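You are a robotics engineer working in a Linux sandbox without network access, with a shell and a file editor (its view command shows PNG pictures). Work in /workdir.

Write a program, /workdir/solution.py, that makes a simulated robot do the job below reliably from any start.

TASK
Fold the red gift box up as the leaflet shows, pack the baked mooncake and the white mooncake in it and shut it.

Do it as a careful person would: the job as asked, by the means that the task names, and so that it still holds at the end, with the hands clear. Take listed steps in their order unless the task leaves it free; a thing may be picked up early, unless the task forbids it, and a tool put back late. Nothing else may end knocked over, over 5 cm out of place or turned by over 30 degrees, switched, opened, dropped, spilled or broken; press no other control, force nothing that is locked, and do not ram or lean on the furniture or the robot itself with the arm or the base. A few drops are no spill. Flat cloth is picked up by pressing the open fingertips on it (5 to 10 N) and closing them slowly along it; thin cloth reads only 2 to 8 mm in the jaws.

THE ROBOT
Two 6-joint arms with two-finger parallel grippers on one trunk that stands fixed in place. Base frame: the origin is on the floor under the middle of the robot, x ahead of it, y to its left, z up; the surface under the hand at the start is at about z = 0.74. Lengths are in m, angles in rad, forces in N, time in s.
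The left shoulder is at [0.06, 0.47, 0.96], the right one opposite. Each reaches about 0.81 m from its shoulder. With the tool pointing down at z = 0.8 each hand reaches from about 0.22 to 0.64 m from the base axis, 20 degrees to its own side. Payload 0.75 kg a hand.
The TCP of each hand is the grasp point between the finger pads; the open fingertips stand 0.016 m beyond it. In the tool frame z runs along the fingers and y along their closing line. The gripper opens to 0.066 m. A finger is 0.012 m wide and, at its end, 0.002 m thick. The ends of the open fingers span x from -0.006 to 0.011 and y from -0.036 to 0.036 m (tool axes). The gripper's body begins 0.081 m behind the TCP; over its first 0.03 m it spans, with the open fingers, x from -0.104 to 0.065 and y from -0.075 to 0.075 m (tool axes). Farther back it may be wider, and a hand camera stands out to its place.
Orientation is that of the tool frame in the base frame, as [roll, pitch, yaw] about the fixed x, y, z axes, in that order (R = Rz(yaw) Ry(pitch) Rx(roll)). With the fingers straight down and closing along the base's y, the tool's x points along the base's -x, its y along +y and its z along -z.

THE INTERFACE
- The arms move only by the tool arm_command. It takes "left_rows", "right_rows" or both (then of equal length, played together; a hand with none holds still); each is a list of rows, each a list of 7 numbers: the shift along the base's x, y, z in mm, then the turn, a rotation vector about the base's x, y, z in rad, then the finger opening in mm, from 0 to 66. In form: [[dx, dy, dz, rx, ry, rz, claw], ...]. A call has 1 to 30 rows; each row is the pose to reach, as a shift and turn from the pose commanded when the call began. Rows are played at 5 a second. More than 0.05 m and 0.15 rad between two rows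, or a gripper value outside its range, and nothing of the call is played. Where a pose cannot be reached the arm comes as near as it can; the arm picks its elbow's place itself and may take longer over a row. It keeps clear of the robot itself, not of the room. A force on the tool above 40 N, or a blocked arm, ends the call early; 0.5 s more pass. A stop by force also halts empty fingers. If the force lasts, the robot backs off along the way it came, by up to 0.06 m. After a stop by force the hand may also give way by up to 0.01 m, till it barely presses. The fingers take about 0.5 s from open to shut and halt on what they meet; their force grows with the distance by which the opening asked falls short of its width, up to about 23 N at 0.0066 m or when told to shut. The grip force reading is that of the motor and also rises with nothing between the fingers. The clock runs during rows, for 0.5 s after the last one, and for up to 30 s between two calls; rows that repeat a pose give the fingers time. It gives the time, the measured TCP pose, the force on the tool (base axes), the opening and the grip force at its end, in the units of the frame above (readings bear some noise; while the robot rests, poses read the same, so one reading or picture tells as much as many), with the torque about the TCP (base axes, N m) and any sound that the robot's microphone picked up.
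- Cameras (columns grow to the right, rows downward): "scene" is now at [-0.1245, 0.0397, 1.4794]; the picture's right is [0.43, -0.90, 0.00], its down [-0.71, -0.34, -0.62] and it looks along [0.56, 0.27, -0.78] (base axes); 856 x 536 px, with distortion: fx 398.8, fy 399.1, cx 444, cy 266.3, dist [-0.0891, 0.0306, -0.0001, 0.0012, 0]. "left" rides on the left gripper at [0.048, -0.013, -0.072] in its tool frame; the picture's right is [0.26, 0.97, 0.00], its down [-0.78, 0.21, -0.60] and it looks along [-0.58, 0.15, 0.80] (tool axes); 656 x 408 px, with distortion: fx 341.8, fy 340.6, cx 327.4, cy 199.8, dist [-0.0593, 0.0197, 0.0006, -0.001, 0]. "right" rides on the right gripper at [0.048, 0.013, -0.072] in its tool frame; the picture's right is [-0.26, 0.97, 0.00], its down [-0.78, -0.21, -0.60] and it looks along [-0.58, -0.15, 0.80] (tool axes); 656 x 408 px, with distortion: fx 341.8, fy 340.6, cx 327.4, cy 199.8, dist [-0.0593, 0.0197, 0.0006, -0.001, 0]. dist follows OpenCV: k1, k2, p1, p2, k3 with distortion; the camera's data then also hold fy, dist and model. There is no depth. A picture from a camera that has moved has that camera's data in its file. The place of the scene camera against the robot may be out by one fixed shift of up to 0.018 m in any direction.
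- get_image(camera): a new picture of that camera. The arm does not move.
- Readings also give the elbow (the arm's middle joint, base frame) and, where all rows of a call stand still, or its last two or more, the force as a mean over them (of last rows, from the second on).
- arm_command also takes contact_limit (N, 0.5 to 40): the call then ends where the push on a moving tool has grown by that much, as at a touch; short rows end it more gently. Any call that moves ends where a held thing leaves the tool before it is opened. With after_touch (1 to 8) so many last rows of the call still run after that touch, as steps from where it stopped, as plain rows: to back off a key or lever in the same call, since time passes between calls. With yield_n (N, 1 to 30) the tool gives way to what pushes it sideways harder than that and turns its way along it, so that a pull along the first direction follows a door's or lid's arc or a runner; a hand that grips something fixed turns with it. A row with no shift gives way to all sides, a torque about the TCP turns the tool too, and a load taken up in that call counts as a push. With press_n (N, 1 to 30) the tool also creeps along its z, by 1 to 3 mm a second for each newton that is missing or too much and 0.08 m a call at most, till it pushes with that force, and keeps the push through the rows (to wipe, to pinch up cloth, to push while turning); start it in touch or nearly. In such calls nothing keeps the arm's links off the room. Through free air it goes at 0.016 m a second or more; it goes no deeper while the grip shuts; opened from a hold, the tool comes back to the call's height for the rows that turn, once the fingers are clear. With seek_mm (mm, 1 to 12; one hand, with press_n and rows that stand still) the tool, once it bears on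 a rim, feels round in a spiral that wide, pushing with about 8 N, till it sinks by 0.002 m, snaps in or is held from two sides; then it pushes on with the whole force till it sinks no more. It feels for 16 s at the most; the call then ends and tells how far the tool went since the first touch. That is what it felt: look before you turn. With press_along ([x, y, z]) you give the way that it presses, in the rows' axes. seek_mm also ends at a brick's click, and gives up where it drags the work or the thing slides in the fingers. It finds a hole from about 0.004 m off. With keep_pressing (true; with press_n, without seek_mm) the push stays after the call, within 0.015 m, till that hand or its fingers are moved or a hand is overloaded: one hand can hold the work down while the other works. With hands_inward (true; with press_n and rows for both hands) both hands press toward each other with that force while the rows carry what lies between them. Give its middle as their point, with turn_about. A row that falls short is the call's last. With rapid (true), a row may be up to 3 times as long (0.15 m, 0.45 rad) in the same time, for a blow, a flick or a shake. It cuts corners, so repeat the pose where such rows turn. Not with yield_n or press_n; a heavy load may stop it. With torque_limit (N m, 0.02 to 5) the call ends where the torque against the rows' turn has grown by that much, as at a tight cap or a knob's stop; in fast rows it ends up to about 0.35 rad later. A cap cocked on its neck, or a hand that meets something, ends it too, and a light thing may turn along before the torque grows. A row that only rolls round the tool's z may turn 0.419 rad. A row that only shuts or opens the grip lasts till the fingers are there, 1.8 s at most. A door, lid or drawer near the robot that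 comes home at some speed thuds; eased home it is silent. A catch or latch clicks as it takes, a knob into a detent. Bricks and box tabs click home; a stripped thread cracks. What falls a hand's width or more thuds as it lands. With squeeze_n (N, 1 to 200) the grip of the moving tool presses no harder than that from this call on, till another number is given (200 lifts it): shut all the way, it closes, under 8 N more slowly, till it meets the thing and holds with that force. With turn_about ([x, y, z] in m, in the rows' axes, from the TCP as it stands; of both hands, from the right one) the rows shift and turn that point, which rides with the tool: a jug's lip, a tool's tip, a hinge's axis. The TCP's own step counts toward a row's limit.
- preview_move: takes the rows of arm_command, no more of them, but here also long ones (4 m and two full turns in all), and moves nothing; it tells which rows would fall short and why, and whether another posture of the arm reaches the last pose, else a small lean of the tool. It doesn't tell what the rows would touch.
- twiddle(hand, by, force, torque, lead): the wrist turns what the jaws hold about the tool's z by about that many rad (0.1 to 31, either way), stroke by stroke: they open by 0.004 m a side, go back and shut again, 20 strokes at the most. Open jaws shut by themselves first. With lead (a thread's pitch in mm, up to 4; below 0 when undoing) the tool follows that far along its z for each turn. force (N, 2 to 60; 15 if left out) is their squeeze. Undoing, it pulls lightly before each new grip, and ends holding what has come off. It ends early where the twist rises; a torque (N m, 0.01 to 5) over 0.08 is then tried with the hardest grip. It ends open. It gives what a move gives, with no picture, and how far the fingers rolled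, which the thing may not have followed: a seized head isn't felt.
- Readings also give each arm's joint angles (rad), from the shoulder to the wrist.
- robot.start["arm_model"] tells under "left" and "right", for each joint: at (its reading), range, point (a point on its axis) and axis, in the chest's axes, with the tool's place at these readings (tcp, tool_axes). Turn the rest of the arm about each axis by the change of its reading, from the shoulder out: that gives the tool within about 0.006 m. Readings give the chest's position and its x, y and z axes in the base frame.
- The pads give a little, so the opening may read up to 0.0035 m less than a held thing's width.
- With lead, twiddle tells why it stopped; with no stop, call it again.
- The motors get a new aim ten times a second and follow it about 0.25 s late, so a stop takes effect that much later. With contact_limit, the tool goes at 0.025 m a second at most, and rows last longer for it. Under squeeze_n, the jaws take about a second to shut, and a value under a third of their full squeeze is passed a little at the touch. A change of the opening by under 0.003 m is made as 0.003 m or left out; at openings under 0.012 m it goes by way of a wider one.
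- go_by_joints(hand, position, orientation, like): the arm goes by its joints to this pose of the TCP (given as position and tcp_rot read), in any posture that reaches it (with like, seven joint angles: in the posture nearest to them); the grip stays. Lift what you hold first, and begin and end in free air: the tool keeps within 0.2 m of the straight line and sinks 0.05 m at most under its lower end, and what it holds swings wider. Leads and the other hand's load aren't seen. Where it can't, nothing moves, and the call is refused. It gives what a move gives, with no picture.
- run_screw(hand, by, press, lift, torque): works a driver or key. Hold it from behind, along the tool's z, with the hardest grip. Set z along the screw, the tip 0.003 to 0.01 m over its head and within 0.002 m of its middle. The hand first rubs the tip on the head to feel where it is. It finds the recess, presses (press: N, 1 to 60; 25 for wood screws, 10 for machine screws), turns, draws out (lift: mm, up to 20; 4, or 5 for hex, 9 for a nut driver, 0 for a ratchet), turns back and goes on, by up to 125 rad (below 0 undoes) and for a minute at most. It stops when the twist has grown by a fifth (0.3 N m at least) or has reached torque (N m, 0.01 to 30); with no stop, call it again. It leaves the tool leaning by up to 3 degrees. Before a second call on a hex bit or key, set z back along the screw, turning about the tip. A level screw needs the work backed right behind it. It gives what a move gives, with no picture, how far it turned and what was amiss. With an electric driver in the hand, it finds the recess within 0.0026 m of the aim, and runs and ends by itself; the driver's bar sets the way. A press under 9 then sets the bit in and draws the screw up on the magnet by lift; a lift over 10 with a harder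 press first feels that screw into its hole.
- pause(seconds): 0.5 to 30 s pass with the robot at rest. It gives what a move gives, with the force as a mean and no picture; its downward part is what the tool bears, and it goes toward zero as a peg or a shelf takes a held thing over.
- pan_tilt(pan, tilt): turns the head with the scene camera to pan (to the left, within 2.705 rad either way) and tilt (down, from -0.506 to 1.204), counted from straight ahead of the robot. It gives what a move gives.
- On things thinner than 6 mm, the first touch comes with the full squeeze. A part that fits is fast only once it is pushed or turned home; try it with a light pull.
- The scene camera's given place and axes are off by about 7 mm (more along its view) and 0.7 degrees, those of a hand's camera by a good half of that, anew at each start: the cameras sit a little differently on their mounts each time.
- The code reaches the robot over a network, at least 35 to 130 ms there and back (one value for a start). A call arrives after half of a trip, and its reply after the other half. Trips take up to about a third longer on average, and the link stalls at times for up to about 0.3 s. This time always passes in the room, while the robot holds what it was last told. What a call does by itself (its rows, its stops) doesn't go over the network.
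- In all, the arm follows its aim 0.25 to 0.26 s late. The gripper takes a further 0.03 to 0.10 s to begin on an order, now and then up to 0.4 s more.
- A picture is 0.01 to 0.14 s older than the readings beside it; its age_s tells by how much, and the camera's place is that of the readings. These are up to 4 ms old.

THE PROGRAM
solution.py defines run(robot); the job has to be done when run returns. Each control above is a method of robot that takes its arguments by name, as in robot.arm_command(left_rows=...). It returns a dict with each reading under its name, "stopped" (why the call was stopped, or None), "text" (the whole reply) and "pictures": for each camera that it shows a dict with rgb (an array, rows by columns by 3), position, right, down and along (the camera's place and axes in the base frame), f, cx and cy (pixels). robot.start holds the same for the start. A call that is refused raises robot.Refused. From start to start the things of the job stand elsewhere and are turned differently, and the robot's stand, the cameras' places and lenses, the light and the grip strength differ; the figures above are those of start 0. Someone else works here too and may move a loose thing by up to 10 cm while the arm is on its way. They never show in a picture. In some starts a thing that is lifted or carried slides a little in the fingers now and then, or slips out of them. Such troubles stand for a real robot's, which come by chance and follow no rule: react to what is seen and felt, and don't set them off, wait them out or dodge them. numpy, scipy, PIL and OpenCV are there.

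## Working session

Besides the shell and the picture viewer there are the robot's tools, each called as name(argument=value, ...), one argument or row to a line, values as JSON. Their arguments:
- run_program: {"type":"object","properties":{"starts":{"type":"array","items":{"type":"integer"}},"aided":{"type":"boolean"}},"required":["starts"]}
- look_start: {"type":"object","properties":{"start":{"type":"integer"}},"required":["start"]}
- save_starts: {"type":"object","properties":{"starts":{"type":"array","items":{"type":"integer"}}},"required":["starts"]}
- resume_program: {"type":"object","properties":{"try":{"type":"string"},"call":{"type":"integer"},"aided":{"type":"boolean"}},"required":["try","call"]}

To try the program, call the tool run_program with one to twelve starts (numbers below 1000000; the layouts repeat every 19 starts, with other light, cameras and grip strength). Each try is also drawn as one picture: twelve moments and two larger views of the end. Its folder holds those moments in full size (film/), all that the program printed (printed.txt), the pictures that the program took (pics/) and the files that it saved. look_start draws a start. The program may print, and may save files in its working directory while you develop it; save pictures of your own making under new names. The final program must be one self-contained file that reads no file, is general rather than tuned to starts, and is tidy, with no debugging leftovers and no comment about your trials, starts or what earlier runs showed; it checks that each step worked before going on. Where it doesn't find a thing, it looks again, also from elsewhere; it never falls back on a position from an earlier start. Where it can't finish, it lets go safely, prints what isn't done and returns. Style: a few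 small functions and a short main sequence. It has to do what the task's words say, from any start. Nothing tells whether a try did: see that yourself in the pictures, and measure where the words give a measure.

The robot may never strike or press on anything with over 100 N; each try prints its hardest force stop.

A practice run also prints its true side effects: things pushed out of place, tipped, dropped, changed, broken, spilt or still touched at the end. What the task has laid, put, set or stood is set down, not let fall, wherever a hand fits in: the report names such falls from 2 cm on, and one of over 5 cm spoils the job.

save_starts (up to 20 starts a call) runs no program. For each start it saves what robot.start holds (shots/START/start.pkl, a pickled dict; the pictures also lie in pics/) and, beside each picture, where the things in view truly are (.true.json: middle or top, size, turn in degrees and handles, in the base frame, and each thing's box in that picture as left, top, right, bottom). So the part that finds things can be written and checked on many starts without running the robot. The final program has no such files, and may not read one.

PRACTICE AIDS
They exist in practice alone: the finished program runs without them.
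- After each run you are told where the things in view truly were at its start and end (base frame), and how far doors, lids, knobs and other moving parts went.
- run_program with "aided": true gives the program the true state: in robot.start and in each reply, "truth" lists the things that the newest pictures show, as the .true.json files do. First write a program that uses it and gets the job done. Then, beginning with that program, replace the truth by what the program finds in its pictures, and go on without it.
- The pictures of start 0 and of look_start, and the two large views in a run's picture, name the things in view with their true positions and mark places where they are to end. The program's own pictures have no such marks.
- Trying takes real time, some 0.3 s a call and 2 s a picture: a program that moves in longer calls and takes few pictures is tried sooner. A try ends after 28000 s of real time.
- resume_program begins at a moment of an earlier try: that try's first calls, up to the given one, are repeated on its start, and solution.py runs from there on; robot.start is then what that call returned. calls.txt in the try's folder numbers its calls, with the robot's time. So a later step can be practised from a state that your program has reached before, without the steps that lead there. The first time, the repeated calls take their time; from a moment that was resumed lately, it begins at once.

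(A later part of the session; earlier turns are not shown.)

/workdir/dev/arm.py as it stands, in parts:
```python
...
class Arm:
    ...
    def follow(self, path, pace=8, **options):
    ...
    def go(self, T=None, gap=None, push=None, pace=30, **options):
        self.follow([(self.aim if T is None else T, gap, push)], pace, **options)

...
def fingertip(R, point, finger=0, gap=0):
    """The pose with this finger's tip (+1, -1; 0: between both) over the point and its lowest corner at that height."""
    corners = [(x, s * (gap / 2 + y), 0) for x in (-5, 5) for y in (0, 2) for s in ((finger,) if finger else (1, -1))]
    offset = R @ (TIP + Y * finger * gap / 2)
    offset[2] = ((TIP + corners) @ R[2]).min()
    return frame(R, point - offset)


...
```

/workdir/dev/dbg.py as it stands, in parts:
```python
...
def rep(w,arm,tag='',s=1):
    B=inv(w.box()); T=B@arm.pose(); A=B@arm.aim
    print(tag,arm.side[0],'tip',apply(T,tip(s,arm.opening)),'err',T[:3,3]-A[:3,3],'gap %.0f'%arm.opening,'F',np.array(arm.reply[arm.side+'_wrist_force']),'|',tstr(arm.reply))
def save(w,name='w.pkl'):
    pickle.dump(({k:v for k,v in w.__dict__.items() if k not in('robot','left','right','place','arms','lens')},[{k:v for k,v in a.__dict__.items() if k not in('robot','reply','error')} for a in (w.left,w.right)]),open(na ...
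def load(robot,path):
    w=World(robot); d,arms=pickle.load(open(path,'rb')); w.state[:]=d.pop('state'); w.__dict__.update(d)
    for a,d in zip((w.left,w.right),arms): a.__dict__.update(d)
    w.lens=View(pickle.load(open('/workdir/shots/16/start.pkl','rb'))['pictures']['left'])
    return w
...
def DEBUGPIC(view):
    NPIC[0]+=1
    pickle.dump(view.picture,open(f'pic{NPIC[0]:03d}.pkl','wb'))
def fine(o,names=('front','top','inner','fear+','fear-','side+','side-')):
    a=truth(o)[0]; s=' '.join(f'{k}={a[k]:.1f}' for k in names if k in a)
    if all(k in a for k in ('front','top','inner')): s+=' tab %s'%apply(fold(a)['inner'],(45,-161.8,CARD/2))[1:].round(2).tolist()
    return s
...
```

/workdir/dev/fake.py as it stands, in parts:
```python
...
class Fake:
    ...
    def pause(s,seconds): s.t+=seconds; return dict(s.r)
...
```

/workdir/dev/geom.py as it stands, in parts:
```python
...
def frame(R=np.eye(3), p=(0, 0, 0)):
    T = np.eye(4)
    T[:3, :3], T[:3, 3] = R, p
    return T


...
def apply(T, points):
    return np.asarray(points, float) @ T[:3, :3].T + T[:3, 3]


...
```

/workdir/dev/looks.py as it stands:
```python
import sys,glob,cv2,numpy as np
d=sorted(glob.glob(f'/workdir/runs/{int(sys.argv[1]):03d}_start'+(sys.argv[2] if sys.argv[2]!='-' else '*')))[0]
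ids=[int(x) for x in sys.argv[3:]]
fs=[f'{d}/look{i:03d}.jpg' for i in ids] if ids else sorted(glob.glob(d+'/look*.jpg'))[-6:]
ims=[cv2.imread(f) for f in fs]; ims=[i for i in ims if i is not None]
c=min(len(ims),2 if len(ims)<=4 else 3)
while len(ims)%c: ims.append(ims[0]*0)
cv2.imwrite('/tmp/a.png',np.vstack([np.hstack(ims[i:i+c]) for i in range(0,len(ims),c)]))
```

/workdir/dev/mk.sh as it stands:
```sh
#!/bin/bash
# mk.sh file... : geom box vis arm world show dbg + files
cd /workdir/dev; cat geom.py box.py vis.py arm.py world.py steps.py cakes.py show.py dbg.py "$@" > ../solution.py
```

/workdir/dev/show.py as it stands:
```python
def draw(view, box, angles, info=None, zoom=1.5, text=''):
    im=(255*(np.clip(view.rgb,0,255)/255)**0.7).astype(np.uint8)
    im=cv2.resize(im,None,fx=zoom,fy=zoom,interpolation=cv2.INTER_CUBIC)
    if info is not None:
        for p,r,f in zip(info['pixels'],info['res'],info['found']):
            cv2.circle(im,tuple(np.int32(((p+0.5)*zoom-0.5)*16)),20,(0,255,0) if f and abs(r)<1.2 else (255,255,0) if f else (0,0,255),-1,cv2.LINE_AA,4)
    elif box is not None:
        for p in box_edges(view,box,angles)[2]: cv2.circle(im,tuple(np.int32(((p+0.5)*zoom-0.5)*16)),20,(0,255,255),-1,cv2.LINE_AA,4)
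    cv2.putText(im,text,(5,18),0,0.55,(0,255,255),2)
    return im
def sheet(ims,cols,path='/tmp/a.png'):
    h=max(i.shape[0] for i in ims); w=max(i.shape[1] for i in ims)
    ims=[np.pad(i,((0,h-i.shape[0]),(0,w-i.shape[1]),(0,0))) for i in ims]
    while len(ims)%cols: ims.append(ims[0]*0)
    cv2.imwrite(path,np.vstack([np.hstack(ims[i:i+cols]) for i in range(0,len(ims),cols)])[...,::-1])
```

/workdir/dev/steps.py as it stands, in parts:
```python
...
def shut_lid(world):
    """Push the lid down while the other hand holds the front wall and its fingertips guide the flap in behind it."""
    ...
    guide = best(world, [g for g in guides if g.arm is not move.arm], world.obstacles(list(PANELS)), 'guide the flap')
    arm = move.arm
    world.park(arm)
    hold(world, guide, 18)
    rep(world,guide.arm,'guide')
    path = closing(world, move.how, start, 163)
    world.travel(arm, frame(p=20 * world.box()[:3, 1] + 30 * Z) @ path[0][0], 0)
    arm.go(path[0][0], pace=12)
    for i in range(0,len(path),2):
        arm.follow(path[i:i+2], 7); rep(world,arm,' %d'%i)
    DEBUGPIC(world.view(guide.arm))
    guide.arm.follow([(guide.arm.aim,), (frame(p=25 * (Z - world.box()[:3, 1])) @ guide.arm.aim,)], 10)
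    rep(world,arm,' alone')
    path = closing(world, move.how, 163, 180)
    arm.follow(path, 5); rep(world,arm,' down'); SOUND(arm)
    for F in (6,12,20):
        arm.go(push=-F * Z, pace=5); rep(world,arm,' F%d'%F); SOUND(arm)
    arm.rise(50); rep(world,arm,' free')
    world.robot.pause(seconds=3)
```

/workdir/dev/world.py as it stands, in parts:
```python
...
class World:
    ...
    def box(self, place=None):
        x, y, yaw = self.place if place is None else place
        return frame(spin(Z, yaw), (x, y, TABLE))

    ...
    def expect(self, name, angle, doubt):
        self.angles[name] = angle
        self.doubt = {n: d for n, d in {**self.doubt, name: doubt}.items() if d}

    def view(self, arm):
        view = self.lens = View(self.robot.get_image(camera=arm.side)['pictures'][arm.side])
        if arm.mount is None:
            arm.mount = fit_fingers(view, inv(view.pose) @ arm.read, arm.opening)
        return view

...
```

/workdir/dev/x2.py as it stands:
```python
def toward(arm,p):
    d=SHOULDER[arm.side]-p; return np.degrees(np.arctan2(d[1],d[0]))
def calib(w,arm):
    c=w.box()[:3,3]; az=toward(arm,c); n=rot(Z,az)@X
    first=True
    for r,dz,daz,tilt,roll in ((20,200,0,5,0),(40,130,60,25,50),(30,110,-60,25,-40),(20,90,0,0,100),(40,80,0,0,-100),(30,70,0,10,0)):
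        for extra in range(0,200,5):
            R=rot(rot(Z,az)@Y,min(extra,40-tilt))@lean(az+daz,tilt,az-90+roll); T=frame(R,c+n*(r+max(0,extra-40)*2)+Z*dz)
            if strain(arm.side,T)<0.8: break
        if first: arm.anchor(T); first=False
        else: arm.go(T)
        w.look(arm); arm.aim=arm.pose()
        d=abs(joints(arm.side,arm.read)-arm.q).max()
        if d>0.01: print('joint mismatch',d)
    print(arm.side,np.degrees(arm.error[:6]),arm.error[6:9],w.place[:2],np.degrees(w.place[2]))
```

View /workdir/runs/073_start16/film.png

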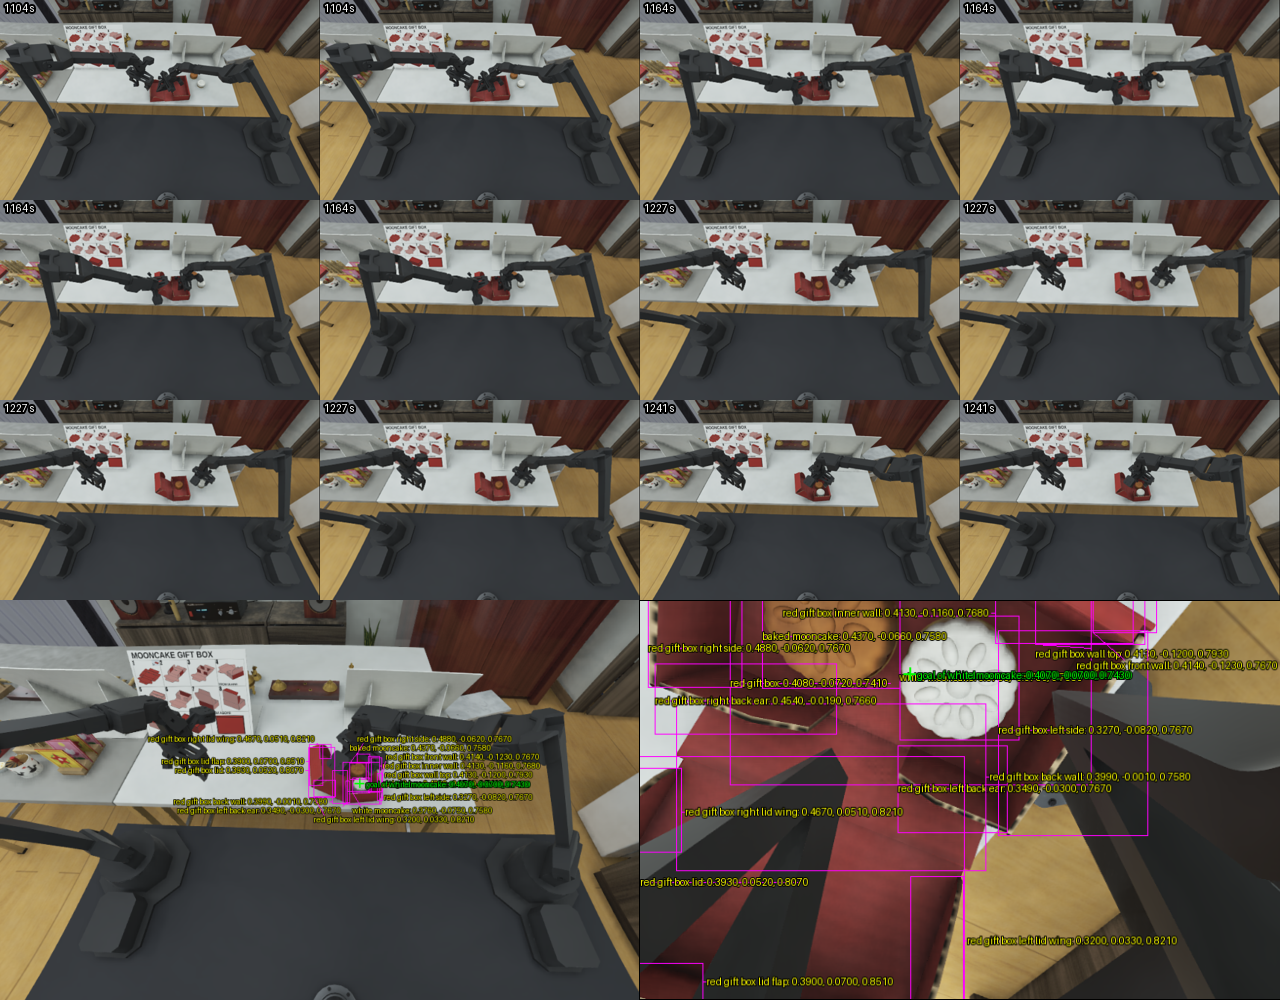

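```bash
cd /workdir; grep -n pause runs/073_start16/calls.txt; ls runs/073_start16; python3 dev/looks.py 73 - 3 4 13
```

```text
296:296 293.5 s pause
364:364 403.5 s pause
377:377 438.4 s pause
397:397 490.5 s pause
403:403 502.6 s pause
414:414 534.9 s pause
421:421 551.1 s pause
437:437 593.2 s pause
444:444 608.1 s pause
460:460 649.7 s pause
467:467 665.5 s pause
482:482 696.9 s pause
489:489 712.0 s pause
495:495 721.5 s pause
508:508 752.7 s pause
514:514 763.3 s pause
595:595 898.4 s pause
620:620 956.3 s pause
653:653 1040.7 s pause
675:675 1094.8 s pause
681:681 1106.5 s pause
705:705 1160.0 s pause
714:714 1181.8 s pause
762:762 1241.0 s pause
calls.txt
film
film.png
look001.jpg
look001.pkl
look002.jpg
look002.pkl
look003.jpg
look003.pkl
look004.jpg
look004.pkl
look013.jpg
look013.pkl
pic005.pkl
pic006.pkl
pic007.pkl
pic008.pkl
pic009.pkl
pic010.pkl
pic011.pkl
pic012.pkl
pics
printed.txt
solution.py
w.pkl
w1.pkl
```

View /tmp/a.png

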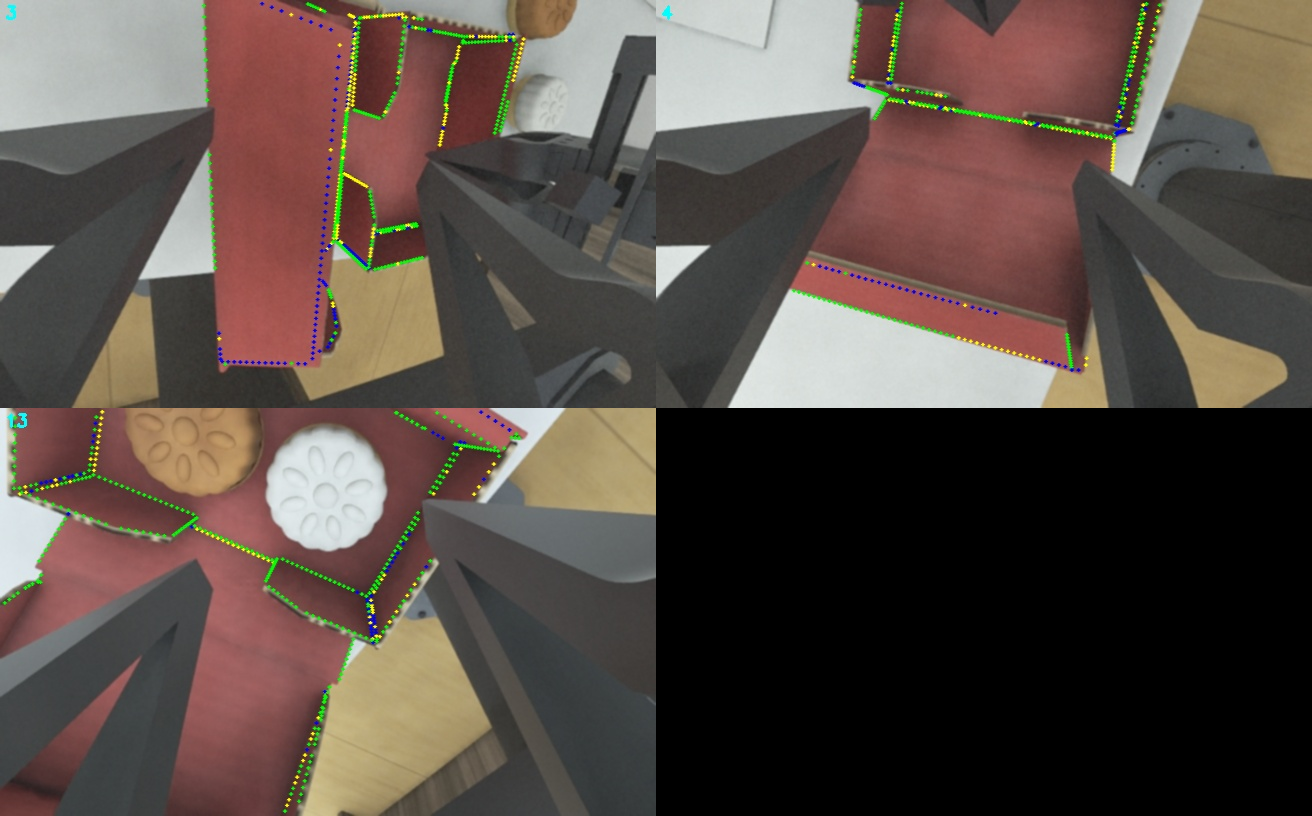

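```bash
cd /workdir/dev; cat > e42.py <<'E'
def run(robot):
    w=load(robot,'/workdir/runs/073_start16/w.pkl'); a=w.left; b=w.right
    w.expect('lid',1,2)
    try:
        shut_lid(w)
    finally: save(w); robot.pause(seconds=0.52)
E
./mk.sh x2.py e42.py; cd ..; python3 dev/fake.py | grep -v tip
```

```text
  plan slide the box | l cost 0.73 tilt 40 az 105 cam -75
   lag [ 5.7 -3.6  0. ]
   stroke 0 [400.  168.7] 7.0 -> [400.  168.7] 7.0 
  plan slide the box | l cost 0.54 tilt 15 az -172 cam 8
   lag [ 7.7 -4.8  0. ]
   stroke 0 [410.   28.7] 7.0 -> [410.   28.7] 7.0 
  plan shut the lid | l cost 0.34 tilt 35 az 97 cam -83
  plan guide the flap | r cost 0.27 tilt 42 az -83 cam -83
sim 78.92 calls 35 cpu 2.516540288925171
```

resume_program(
  try="073_start16",
  call=762,
  aided=true,
)

```text
start 16: the program crashed; ended at 1291 s after 17 calls; force stops 0; side effects: none; picture: runs/074_start16/film.png
truly, at the start (base frame, m): red gift box middle [0.441, 0.205, 0.741], turned -12.0 degrees; baked mooncake middle [0.414, -0.09, 0.755], turned -27.0 degrees; red gift box inside top [0.441, 0.207, 0.743], turned -12.0 degrees; white mooncake middle [0.461, -0.22, 0.755], turned -89.0 degrees; red gift box left front ear middle [0.32, 0.152, 0.741], turned to -0.0 degrees (shut 90.0, open 0.0); red gift box left side middle [0.336, 0.228, 0.741], turned to -0.0 degrees (shut 90.0, open 0.0); red gift box front wall middle [0.425, 0.13, 0.741], turned to -0.0 degrees (shut 90.0, open 0.0); red gift box wall top middle [0.419, 0.102, 0.741], turned to -0.0 degrees (shut 90.0, open 0.0); red gift box inner wall middle [0.413, 0.074, 0.741], turned to -0.0 degrees (shut 90.0, open 0.0); red gift box left back ear middle [0.353, 0.303, 0.741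], turned to 0.0 degrees (shut 90.0, open 0.0); red gift box back wall middle [0.457, 0.281, 0.741], turned to -0.0 degrees (shut 90.0, open 0.0); red gift box left lid wing middle [0.381, 0.373, 0.741], turned to 0.0 degrees (shut 90.0, open 0.0); red gift box right front ear middle [0.529, 0.107, 0.741], turned to -0.0 degrees (shut 90.0, open 0.0); red gift box right side middle [0.546, 0.183, 0.741], turned to -0.0 degrees (shut 90.0, open 0.0); red gift box lid middle [0.473, 0.351, 0.741], turned to -0.0 degrees (shut 90.0, open 0.0); red gift box right back ear middle [0.562, 0.258, 0.741], turned to 0.0 degrees (shut 90.0, open 0.0)
truly, at the end (base frame, m): red gift box middle [0.408, -0.072, 0.741], turned 7.0 degrees; baked mooncake middle [0.437, -0.066, 0.758], turned -26.0 degrees; red gift box inside top [0.407, -0.07, 0.743], turned 7.0 degrees; white mooncake middle [0.376, -0.075, 0.758], turned -88.0 degrees; red gift box lid flap middle [0.39, 0.07, 0.851], turned to 98.9 degrees (shut 90.0, open 0.0); red gift box lid middle [0.393, 0.052, 0.807], turned to 0.7 degrees (shut 90.0, open 0.0); red gift box left lid wing middle [0.32, 0.033, 0.821], turned to 97.8 degrees (shut 90.0, open 0.0); red gift box right lid wing middle [0.467, 0.051, 0.821], turned to 99.4 degrees (shut 90.0, open 0.0); red gift box back wall middle [0.399, -0.001, 0.758], turned to 41.5 degrees (shut 90.0, open 0.0); red gift box left back ear middle [0.349, -0.03, 0.767], turned to 89.4 degrees (shut 90.0, open 0.0); red gift box right back ear middle [0.454, -0.019, 0.766], turned to 92.0 degrees (shut 90.0, open 0.0); red gift box left side middle [0.327, -0.082, 0.767], turned to 90.0 degrees (shut 90.0, open 0.0); red gift box right side middle [0.488, -0.062, 0.767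], turned to 91.1 degrees (shut 90.0, open 0.0); red gift box wall top middle [0.413, -0.12, 0.793], turned to 86.3 degrees (shut 90.0, open 0.0); red gift box front wall middle [0.414, -0.123, 0.767], turned to 89.4 degrees (shut 90.0, open 0.0); red gift box inner wall middle [0.413, -0.116, 0.768], turned to 92.9 degrees (shut 90.0, open 0.0)
truly, parts that move: red gift box left front ear turns from 90 (shut) to 0 (open) degrees: -0 at the start, -0 to -0 on the way, -0 at the end; red gift box left side turns from 90 (shut) to 0 (open) degrees: -0 at the start, -0 to 90.7 on the way, 90 at the end; red gift box front wall turns from 90 (shut) to 0 (open) degrees: -0 at the start, -0 to 89.5 on the way, 89.4 at the end; red gift box wall top turns from 90 (shut) to 0 (open) degrees: -0 at the start, -0 to 86.3 on the way, 86.3 at the end; red gift box inner wall turns from 90 (shut) to 0 (open) degrees: -0 at the start, -0 to 92.9 on the way, 92.9 at the end; red gift box left back ear turns from 90 (shut) to 0 (open) degrees: 0 at the start, 0 to 89.4 on the way, 89.4 at the end; red gift box back wall turns from 90 (shut) to 0 (open) degrees: -0 at the start, -0 to 85.6 on the way, 41.5 at the end; red gift box left lid wing turns from 90 (shut) to 0 (open) degrees: 0 at the start, 0 to 98 on the way, 97.8 at the end
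  plan slide the box | l cost 0.73 tilt 40 az 105 cam -75
   lag [7.7 4.  0. ]
look 1 l n 0 share 0.00 step [0. 0. 0.] [0. 0. 0.] back=42 bear+=92 bear-=89 fear+=90 fear-=90 flap=101 front=90 inner=94 side+=91 side-=91 top=85 wing+=99 wing-=98
look 2 l n 0 share 0.00 step [0. 0. 0.] [0. 0. 0.] back=42 bear+=92 bear-=89 fear+=90 fear-=90 flap=101 front=90 inner=94 side+=91 side-=91 top=85 wing+=99 wing-=98
look 3 l n 0 share 0.00 step [0. 0. 0.] [0. 0. 0.] back=42 bear+=92 bear-=89 fear+=90 fear-=90 flap=101 front=90 inner=94 side+=91 side-=91 top=85 wing+=99 wing-=98
look 4 l n 2 share 0.00 step [-7.3  3.4  3.6] [ 0.2 -1.5  1.8] back=42 bear+=92 bear-=89 fear+=90 fear-=90 flap=101 front=90 inner=94 side+=91 side-=91 top=85 wing+=99 wing-=98
look 5 l n 7 share 0.02 step [-12.  -18.8 -11.7] [ 0.6 -4.6  6.7] back=42 bear+=92 bear-=89 fear+=90 fear-=90 flap=101 front=90 inner=94 side+=91 side-=91 top=85 wing+=98 wing-=98
Traceback (most recent call last):
  File "solution.py", line 1401, in run
    shut_lid(w)
    ~~~~~~~~^^^
  File "solution.py", line 1219, in shut_lid
    slide(world, LID_Y)
    ~~~~~^^^^^^^^^^^^^^
  File "solution.py", line 871, in slide
    stroke(world, goal)
    ~~~~~~^^^^^^^^^^^^^
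  File "solution.py", line 859, in stroke
    world.inspect(move.arm)
    ~~~~~~~~~~~~~^^^^^^^^^^
  File "solution.py", line 675, in inspect
    raise Trouble(f"cannot make out the box's {' and '.join(names) or 'place'}")
<run_path>.Trouble: cannot make out the box's place
```

```bash
cd /workdir/dev; sed -i "s/w.expect('lid',1,2)/w.expect('lid',1,2); w.cakes=[]/" e42.py; ./mk.sh x2.py e42.py; cd ..; python3 dev/fake.py
```

```text
  plan shut the lid | l cost 0.52 tilt 35 az 97 cam -83
  plan guide the flap | r cost 0.00 tilt 35 az -83 cam -83
guide r tip [ -9.7 -53.1  34.3] err [ -9.1  -8.5 -22.7] gap 0 F [ 0.1 -0.1 -0.1] | 
 0 l tip [  0.2 151.6  76.6] err [ 0.1 -3.8  7. ] gap 0 F [0.  1.  0.2] | 
 2 l tip [ -0.3 127.8 103.1] err [-0.3 -3.5  7.3] gap 0 F [0.  1.  0.2] | 
 4 l tip [ -2.  101.9 109.6] err [-1.9 -1.8 -3.4] gap 0 F [0.  1.  0.2] | 
 6 l tip [ -2.1  74.  118.6] err [-2.  -1.8 -3.6] gap 0 F [0.  1.  0.2] | 
 8 l tip [ -2.3  48.4 120.8] err [-2.2 -1.7 -3.8] gap 0 F [0.  1.  0.2] | 
 10 l tip [ -2.   30.  118.5] err [-2.  -2.4 -3.4] gap 0 F [0.  1.  0.2] | 
 12 l tip [ -2.2  13.4 111.4] err [-2.1 -2.3 -3.5] gap 0 F [0.  1.  0.2] | 
 14 l tip [ -2.3  -1.  100.2] err [-2.3 -2.1 -3.6] gap 0 F [0.  1.  0.2] | 
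 16 l tip [ -2.4 -11.3  87.2] err [-2.4 -2.  -3.7] gap 0 F [0.  1.  0.2] | 
 18 l tip [ -2.5 -18.2  72.9] err [-2.5 -1.9 -3.8] gap 0 F [0.  1.  0.2] | 
 alone l tip [ -2.5 -18.2  72.9] err [-2.5 -1.9 -3.8] gap 0 F [0.  1.  0.2] | 
 down l tip [ -2.6 -22.2  53.2] err [-2.6 -1.8 -3.9] gap 0 F [0.  1.  0.2] | 
 F6 l tip [ -4.9 -18.5  43.7] err [ -4.7   1.7 -13.2] gap 0 F [0.  1.  0.2] | 
 F12 l tip [ -7.1 -14.6  34.3] err [ -6.8   5.4 -22.4] gap 0 F [0.  1.  0.2] | 
 F20 l tip [-10.3  -9.4  21.9] err [ -9.8  10.4 -34.5] gap 0 F [0.  1.  0.2] | 
 free l tip [ -0.8 -23.3 116.4] err [-0.9 -2.7  9.1] gap 0 F [0.  1.  0.2] | 
sim 37.52 calls 20 cpu 1.2020044326782227
```

resume_program(
  try="073_start16",
  call=762,
  aided=true,
)

```text
start 16: the program ran to its end; ended at 1282 s after 23 calls; force stops 0; side effects: gift box lid is still touched; picture: runs/075_start16/film.png
truly, at the start (base frame, m): red gift box middle [0.441, 0.205, 0.741], turned -12.0 degrees; baked mooncake middle [0.414, -0.09, 0.755], turned -27.0 degrees; red gift box inside top [0.441, 0.207, 0.743], turned -12.0 degrees; white mooncake middle [0.461, -0.22, 0.755], turned -89.0 degrees; red gift box left front ear middle [0.32, 0.152, 0.741], turned to -0.0 degrees (shut 90.0, open 0.0); red gift box left side middle [0.336, 0.228, 0.741], turned to -0.0 degrees (shut 90.0, open 0.0); red gift box front wall middle [0.425, 0.13, 0.741], turned to -0.0 degrees (shut 90.0, open 0.0); red gift box wall top middle [0.419, 0.102, 0.741], turned to -0.0 degrees (shut 90.0, open 0.0); red gift box inner wall middle [0.413, 0.074, 0.741], turned to -0.0 degrees (shut 90.0, open 0.0); red gift box left back ear middle [0.353, 0.303, 0.741], turned to 0.0 degrees (shut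 90.0, open 0.0); red gift box back wall middle [0.457, 0.281, 0.741], turned to -0.0 degrees (shut 90.0, open 0.0); red gift box left lid wing middle [0.381, 0.373, 0.741], turned to 0.0 degrees (shut 90.0, open 0.0); red gift box right front ear middle [0.529, 0.107, 0.741], turned to -0.0 degrees (shut 90.0, open 0.0); red gift box right side middle [0.546, 0.183, 0.741], turned to -0.0 degrees (shut 90.0, open 0.0); red gift box lid middle [0.473, 0.351, 0.741], turned to -0.0 degrees (shut 90.0, open 0.0); red gift box right back ear middle [0.562, 0.258, 0.741], turned to 0.0 degrees (shut 90.0, open 0.0)
truly, at the end (base frame, m): red gift box middle [0.408, -0.072, 0.741], turned 7.0 degrees; baked mooncake middle [0.438, -0.067, 0.758], turned -26.0 degrees; white mooncake middle [0.376, -0.075, 0.758], turned -88.0 degrees; red gift box lid flap middle [0.411, -0.101, 0.825], turned to 97.2 degrees (shut 90.0, open 0.0); red gift box lid middle [0.406, -0.053, 0.818], turned to 63.0 degrees (shut 90.0, open 0.0); red gift box wall top middle [0.413, -0.12, 0.793], turned to 86.4 degrees (shut 90.0, open 0.0); red gift box front wall middle [0.414, -0.124, 0.767], turned to 89.4 degrees (shut 90.0, open 0.0); red gift box inner wall middle [0.413, -0.117, 0.768], turned to 92.8 degrees (shut 90.0, open 0.0); red gift box right lid wing middle [0.481, -0.056, 0.805], turned to 99.4 degrees (shut 90.0, open 0.0); red gift box left lid wing middle [0.333, -0.073, 0.805], turned to 97.7 degrees (shut 90.0, open 0.0); red gift box back wall middle [0.402, -0.018, 0.767], turned to 82.9 degrees (shut 90.0, open 0.0); red gift box right back ear middle [0.455, -0.018, 0.766], turned to 90.1 degrees (shut 90.0, open 0.0); red gift box left back ear middle [0.35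, -0.03, 0.767], turned to 89.2 degrees (shut 90.0, open 0.0); red gift box right side middle [0.488, -0.063, 0.767], turned to 91.1 degrees (shut 90.0, open 0.0); red gift box left side middle [0.327, -0.081, 0.767], turned to 90.0 degrees (shut 90.0, open 0.0); altar set leaflet middle [0.691, -0.23, 0.873], turned 90.0 degrees
truly, parts that move: red gift box left front ear turns from 90 (shut) to 0 (open) degrees: -0 at the start, -0 to -0 on the way, -0 at the end; red gift box left side turns from 90 (shut) to 0 (open) degrees: -0 at the start, -0 to 90 on the way, 90 at the end; red gift box front wall turns from 90 (shut) to 0 (open) degrees: -0 at the start, -0 to 90.5 on the way, 89.4 at the end; red gift box wall top turns from 90 (shut) to 0 (open) degrees: -0 at the start, -0 to 86.4 on the way, 86.4 at the end; red gift box inner wall turns from 90 (shut) to 0 (open) degrees: -0 at the start, -0 to 92.9 on the way, 92.8 at the end; red gift box left back ear turns from 90 (shut) to 0 (open) degrees: 0 at the start, 0 to 92.1 on the way, 89.2 at the end; red gift box back wall turns from 90 (shut) to 0 (open) degrees: -0 at the start, -0 to 90.6 on the way, 82.9 at the end; red gift box left lid wing turns from 90 (shut) to 0 (open) degrees: 0 at the start, 0 to 97.8 on the way, 97.7 at the end
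front=90 inner=93 lid=4 side+=91 side-=90 top=86 wing+=99 wing-=98 box [408. -72. 742.] 7 t0
 8 l tip [  1.   51.3 125.8] err [1.  1.2 1.2] gap 0 F [-4.1  5.9 -0.4] | back=89 bear+=92 bear-=90 flap=99 front=90 inner=93 lid=5 side+=91 side-=90 top=86 wing+=99 wing-=98 box [408. -72. 742.] 7 t0
 10 l tip [  2.6  34.1 124. ] err [2.5 1.8 2. ] gap 0 F [-5.2  7.6  1.5] | back=90 bear+=92 bear-=90 flap=99 front=90 inner=93 lid=14 side+=91 side-=90 top=86 wing+=99 wing-=98 box [408. -72. 743.] 7 t1
 12 l tip [  4.2  17.3 117.4] err [4.1 1.7 2.5] gap 0 F [-4.5  8.9  1. ] | back=90 bear+=92 bear-=90 flap=99 front=90 inner=93 lid=27 side+=91 side-=90 top=86 wing+=99 wing-=98 box [408. -72. 743.] 7 t2
 14 l tip [  4.5   3.8 107.2] err [4.4 2.6 3.3] gap 0 F [-4.3  8.3  3. ] | back=90 bear+=92 bear-=90 flap=99 front=90 inner=93 lid=40 side+=91 side-=90 top=86 wing+=99 wing-=98 box [408. -72. 742.] 7 t1
 16 l tip [ 4.2 -7.3 97.5] err [4.1 2.  6.5] gap 0 F [-6.5 10.8  5.6] | back=91 bear+=92 bear-=90 flap=100 front=90 inner=93 lid=52 side+=91 side-=90 top=86 wing+=99 wing-=98 box [408. -72. 743.] 7 t2
 18 l tip [  5.1 -14.3  82.1] err [5.  2.1 5.2] gap 0 F [-4.4  7.9  3.4] | back=91 bear+=92 bear-=92 flap=103 front=89 inner=93 lid=67 side+=91 side-=90 top=86 wing+=99 wing-=98 box [409. -72. 742.] 7 t0
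 alone l tip [  5.1 -14.3  82.1] err [5.  2.1 5.2] gap 0 F [-4.4  7.9  3.4] | back=91 bear+=92 bear-=92 flap=103 front=89 inner=93 lid=67 side+=91 side-=90 top=86 wing+=99 wing-=98 box [409. -72. 742.] 7 t0
 down l tip [  5.  -20.1  63.9] err [4.9 0.4 6.6] gap 0 F [-2.9  5.6  3.7] | back=90 bear-=92 flap=99 front=89 inner=93 lid=84 side+=91 side-=90 top=86 wing+=99 wing-=98 box [409. -73. 741.] 7 t0
 F6 l tip [  3.2 -19.   56. ] err [ 3.1  1.4 -1.1] gap 0 F [-3.5  5.2  1.8] | back=90 bear-=90 flap=99 front=89 inner=93 lid=91 side+=91 side-=90 top=86 wing+=99 wing-=98 box [409. -72. 741.] 7 t0
 F12 l tip [  1.2 -18.4  51.8] err [ 1.2  1.9 -5.3] gap 0 F [0.3 0.6 3.7] | back=90 bear-=90 flap=99 front=89 inner=93 lid=94 side+=91 side-=90 top=86 wing+=99 wing-=98 box [409. -72. 741.] 7 t0
 F20 l tip [  1.3 -18.3  51.3] err [ 1.3  2.  -5.7] gap 0 F [-1.3  2.1 11.1] | back=90 bear-=90 flap=99 front=89 inner=93 lid=94 side+=91 side-=90 top=86 wing+=99 wing-=98 box [409. -72. 741.] 7 t0
 free l tip [  0.5 -18.8 102.8] err [ 0.5  1.6 -4.3] gap 0 F [ 0.1  0.4 -3. ] | back=83 bear-=89 flap=97 front=89 inner=93 lid=64 side+=91 side-=90 top=86 wing+=99 wing-=98 box [408. -72. 741.] 7 t0
```

```bash
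cd /workdir; grep -c SOUND runs/075_start16/printed.txt; head -8 runs/075_start16/printed.txt | cut -c1-220; tail -8 runs/075_start16/calls.txt; cd dev; cat > e43.py <<'E'
def run(robot):
    w=load(robot,'/workdir/runs/075_start16/w.pkl'); a=w.left; b=w.right
    N=('back','lid','flap','wing+','wing-','bear+','bear-','front')
    T=fingertip(a.aim[:3,:3],apply(w.box(),(0,-18,54)))
    def off(tag):
        a.follow([(frame(p=60*Z)@T,),(frame(p=100*Z+40*Y)@T,),(frame(p=100*Z+130*Y)@T,)],10)
        for s in (0.5,5): print(tag,fine(robot.pause(seconds=s),N))
    a.follow([(T,),(T,0,-12*Z)],5)
    for i in range(5): print('hold',fine(robot.pause(seconds=30),N))
    off('off')
    print('later',fine(robot.pause(seconds=30),N))
E
./mk.sh x2.py e43.py
```

```text
0
  plan shut the lid | l cost 0.52 tilt 35 az 97 cam -83
  plan guide the flap | r cost 0.00 tilt 35 az -83 cam -83
guide r tip [  0.1 -45.5  55.6] err [ 0.1 -1.5 -1.5] gap 0 F [-0.9  0.5 14.5] | back=42 bear+=92 bear-=89 flap=99 front=89 inner=93 side+=91 side-=90 top=86 wing+=99 wing-=98 box [408. -72. 741.] 7 t0
 0 l tip [ -0.4 156.6  67.8] err [-0.4  1.  -1.7] gap 0 F [ 0.5  1.5 -3.7] | back=42 bear+=92 bear-=89 flap=99 front=90 inner=93 side+=91 side-=90 top=86 wing+=99 wing-=98 box [408. -72. 741.] 7 t0
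 2 l tip [ -0.4 131.5  94.2] err [-0.4  0.  -1.4] gap 0 F [ 1.2 -0.6 -2.7] | back=53 bear+=92 bear-=89 flap=99 front=90 inner=93 side+=91 side-=90 top=86 wing+=99 wing-=98 box [408. -72. 742.] 7 t0
 4 l tip [  0.1 104.2 112.7] err [ 0.1  0.6 -0.5] gap 0 F [-5.4  5.1  1.9] | back=66 bear+=92 bear-=89 flap=99 front=90 inner=93 lid=2 side+=91 side-=90 top=86 wing+=99 wing-=98 box [408. -72. 742.] 7 t0
 6 l tip [  0.6  77.2 122.3] err [0.6 1.5 0.1] gap 0 F [-4.8  6.5  0.4] | back=78 bear+=92 bear-=89 flap=99 front=90 inner=93 lid=4 side+=91 side-=90 top=86 wing+=99 wing-=98 box [408. -72. 742.] 7 t0
 8 l tip [  1.   51.3 125.8] err [1.  1.2 1.2] gap 0 F [-4.1  5.9 -0.4] | back=89 bear+=92 bear-=90 flap=99 front=90 inner=93 lid=5 side+=91 side-=90 top=86 wing+=99 wing-=98 box [408. -72. 742.] 7 t0
778 1270.5 s arm_command
779 1272.5 s arm_command
780 1273.5 s arm_command
781 1274.5 s arm_command
782 1275.7 s arm_command
783 1276.9 s arm_command
784 1280.5 s pause
785 1281.6 s pause
```

View /workdir/runs/075_start16/film.png

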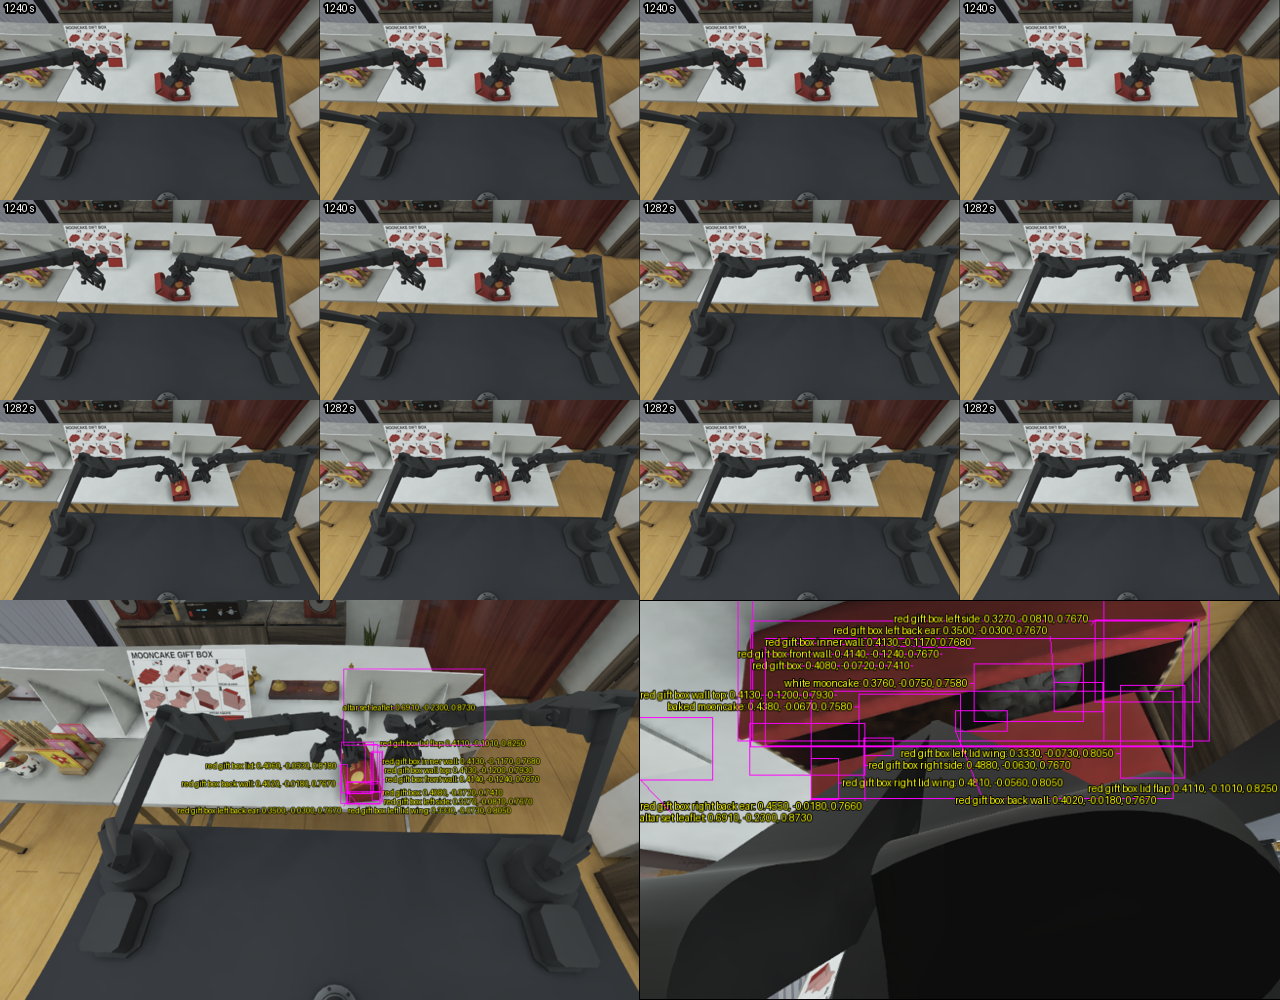

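```bash
cd /workdir/dev; python3 - <<'E'
s=open('steps.py').read()
i=s.index("    for F in (6,12,20):")
s=s[:i]
s=s.replace("""    for i in range(0,len(path),2):
        arm.follow(path[i:i+2], 7); rep(world,arm,' %d'%i)
    DEBUGPIC(world.view(guide.arm))
""","""    arm.follow(path, 7); rep(world,arm,' in')
""").replace("    rep(world,arm,' alone')\n","")
open('steps.py','w').write(s)
E
cat > e43.py <<'E'
def run(robot):
    w=load(robot,'/workdir/runs/073_start16/w.pkl'); a=w.left; b=w.right
    w.expect('lid',1,2); w.cakes=[]
    shut_lid(w)
    N=('back','lid','flap','wing+','wing-','bear+','bear-','front')
    T=a.aim
    a.go(push=-7*Z,pace=5)
    for i in range(5): print('hold',fine(robot.pause(seconds=30),N))
    a.follow([(frame(p=60*Z)@T,),(frame(p=100*Z+40*Y)@T,),(frame(p=110*Z+150*Y)@T,)],10)
    for s in (0.5,5,30): print('off',fine(robot.pause(seconds=s),N))
E
./mk.sh x2.py e43.py; cd ..; python3 dev/fake.py | tail -3
```

```text
off 
off 
sim 217.1 calls 10 cpu 1.3499364852905273
```

resume_program(
  try="073_start16",
  call=762,
  aided=true,
)

```text
start 16: the program ran to its end; ended at 1465 s after 18 calls; force stops 0; side effects: none; picture: runs/076_start16/film.png
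truly, at the start (base frame, m): red gift box middle [0.441, 0.205, 0.741], turned -12.0 degrees; baked mooncake middle [0.414, -0.09, 0.755], turned -27.0 degrees; red gift box inside top [0.441, 0.207, 0.743], turned -12.0 degrees; white mooncake middle [0.461, -0.22, 0.755], turned -89.0 degrees; red gift box left front ear middle [0.32, 0.152, 0.741], turned to -0.0 degrees (shut 90.0, open 0.0); red gift box left side middle [0.336, 0.228, 0.741], turned to -0.0 degrees (shut 90.0, open 0.0); red gift box front wall middle [0.425, 0.13, 0.741], turned to -0.0 degrees (shut 90.0, open 0.0); red gift box wall top middle [0.419, 0.102, 0.741], turned to -0.0 degrees (shut 90.0, open 0.0); red gift box inner wall middle [0.413, 0.074, 0.741], turned to -0.0 degrees (shut 90.0, open 0.0); red gift box left back ear middle [0.353, 0.303, 0.741], turned to 0.0 degrees (shut 90.0, open 0.0); red gift box back wall middle [0.457, 0.281, 0.741], turned to -0.0 degrees (shut 90.0, open 0.0); red gift box left lid wing middle [0.381, 0.373, 0.741], turned to 0.0 degrees (shut 90.0, open 0.0); red gift box right front ear middle [0.529, 0.107, 0.741], turned to -0.0 degrees (shut 90.0, open 0.0); red gift box right side middle [0.546, 0.183, 0.741], turned to -0.0 degrees (shut 90.0, open 0.0); red gift box lid middle [0.473, 0.351, 0.741], turned to -0.0 degrees (shut 90.0, open 0.0); red gift box right back ear middle [0.562, 0.258, 0.741], turned to 0.0 degrees (shut 90.0, open 0.0)
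truly, at the end (base frame, m): red gift box middle [0.407, -0.073, 0.741], turned 7.0 degrees; baked mooncake middle [0.437, -0.068, 0.758], turned -26.0 degrees; red gift box inside top [0.407, -0.071, 0.743], turned 7.0 degrees; white mooncake middle [0.375, -0.076, 0.758], turned -88.0 degrees; red gift box wall top middle [0.413, -0.121, 0.793], turned to 86.4 degrees (shut 90.0, open 0.0); red gift box front wall middle [0.413, -0.124, 0.767], turned to 89.4 degrees (shut 90.0, open 0.0); red gift box inner wall middle [0.412, -0.117, 0.768], turned to 92.8 degrees (shut 90.0, open 0.0); red gift box lid flap middle [0.403, -0.036, 0.861], turned to 97.4 degrees (shut 90.0, open 0.0); red gift box lid middle [0.399, -0.004, 0.826], turned to 56.2 degrees (shut 90.0, open 0.0); red gift box right side middle [0.488, -0.064, 0.767], turned to 91.0 degrees (shut 90.0, open 0.0); red gift box left side middle [0.326, -0.082, 0.767], turned to 89.9 degrees (shut 90.0, open 0.0); red gift box left lid wing middle [0.327, -0.029, 0.823], turned to 97.6 degrees (shut 90.0, open 0.0); red gift box right back ear middle [0.454, -0.019, 0.766], turned to 89.8 degrees (shut 90.0, open 0.0); red gift box left back ear middle [0.349, -0.03, 0.767], turned to 88.7 degrees (shut 90.0, open 0.0); red gift box back wall middle [0.399, -0.006, 0.761], turned to 51.1 degrees (shut 90.0, open 0.0); altar set leaflet middle [0.691, -0.23, 0.873], turned 90.0 degrees
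truly, parts that move: red gift box left front ear turns from 90 (shut) to 0 (open) degrees: -0 at the start, -0 to -0 on the way, -0 at the end; red gift box left side turns from 90 (shut) to 0 (open) degrees: -0 at the start, -0 to 90 on the way, 89.9 at the end; red gift box front wall turns from 90 (shut) to 0 (open) degrees: -0 at the start, -0 to 89.5 on the way, 89.4 at the end; red gift box wall top turns from 90 (shut) to 0 (open) degrees: -0 at the start, -0 to 86.4 on the way, 86.4 at the end; red gift box inner wall turns from 90 (shut) to 0 (open) degrees: -0 at the start, -0 to 92.9 on the way, 92.8 at the end; red gift box left back ear turns from 90 (shut) to 0 (open) degrees: 0 at the start, 0 to 91.8 on the way, 88.7 at the end; red gift box back wall turns from 90 (shut) to 0 (open) degrees: -0 at the start, -0 to 90.6 on the way, 51.1 at the end; red gift box left lid wing turns from 90 (shut) to 0 (open) degrees: 0 at the start, 0 to 97.8 on the way, 97.6 at the end
  plan shut the lid | l cost 0.52 tilt 35 az 97 cam -83
  plan guide the flap | r cost 0.00 tilt 35 az -83 cam -83
guide r tip [  1.  -45.4  55.8] err [ 1.  -1.3 -1.3] gap 0 F [ 0.   0.7 14.2] | back=42 bear+=92 bear-=89 flap=99 front=90 inner=93 side+=91 side-=90 top=86 wing+=99 wing-=98 box [408. -72. 741.] 7 t0
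 in l tip [  5.  -14.6  82. ] err [4.8 1.7 5.1] gap 0 F [-4.2  7.3  2.4] | back=91 bear+=92 bear-=92 flap=103 front=89 inner=93 lid=67 side+=91 side-=90 top=86 wing+=99 wing-=98 box [409. -72. 742.] 7 t1
 down l tip [  4.2 -20.   63.3] err [4.1 0.5 6.1] gap 0 F [-4.2  6.5  3.7] | back=90 bear+=92 bear-=92 flap=99 front=89 inner=93 lid=84 side+=91 side-=90 top=86 wing+=99 wing-=98 box [408. -73. 741.] 6 t0
hold back=90.0 lid=94.3 flap=99.0 wing+=99.4 wing-=97.7 bear+=92.3 bear-=89.8 front=89.4 tab [-43.99, 0.96]
hold back=90.1 lid=94.5 flap=99.0 wing+=99.3 wing-=97.7 bear+=92.3 bear-=89.8 front=89.4 tab [-43.99, 0.96]
hold back=90.1 lid=94.5 flap=99.0 wing+=99.3 wing-=97.7 bear+=92.2 bear-=89.8 front=89.4 tab [-43.99, 0.96]
hold back=90.1 lid=94.5 flap=99.1 wing+=99.3 wing-=97.7 bear+=92.2 bear-=89.7 front=89.4 tab [-44.08, 0.96]
hold back=90.1 lid=94.5 flap=99.1 wing+=99.3 wing-=97.6 bear+=92.2 bear-=89.7 front=89.4 tab [-44.08, 0.96]
off back=51.1 lid=56.2 flap=97.4 wing+=99.3 wing-=97.6 bear+=89.8 bear-=88.7 front=89.4 tab [-44.08, 0.96]
off back=51.1 lid=56.2 flap=97.4 wing+=99.3 wing-=97.6 bear+=89.8 bear-=88.7 front=89.4 tab [-44.08, 0.96]
off back=51.1 lid=56.2 flap=97.4 wing+=99.3 wing-=97.6 bear+=89.8 bear-=88.7 front=89.4 tab [-44.08, 0.96]
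```

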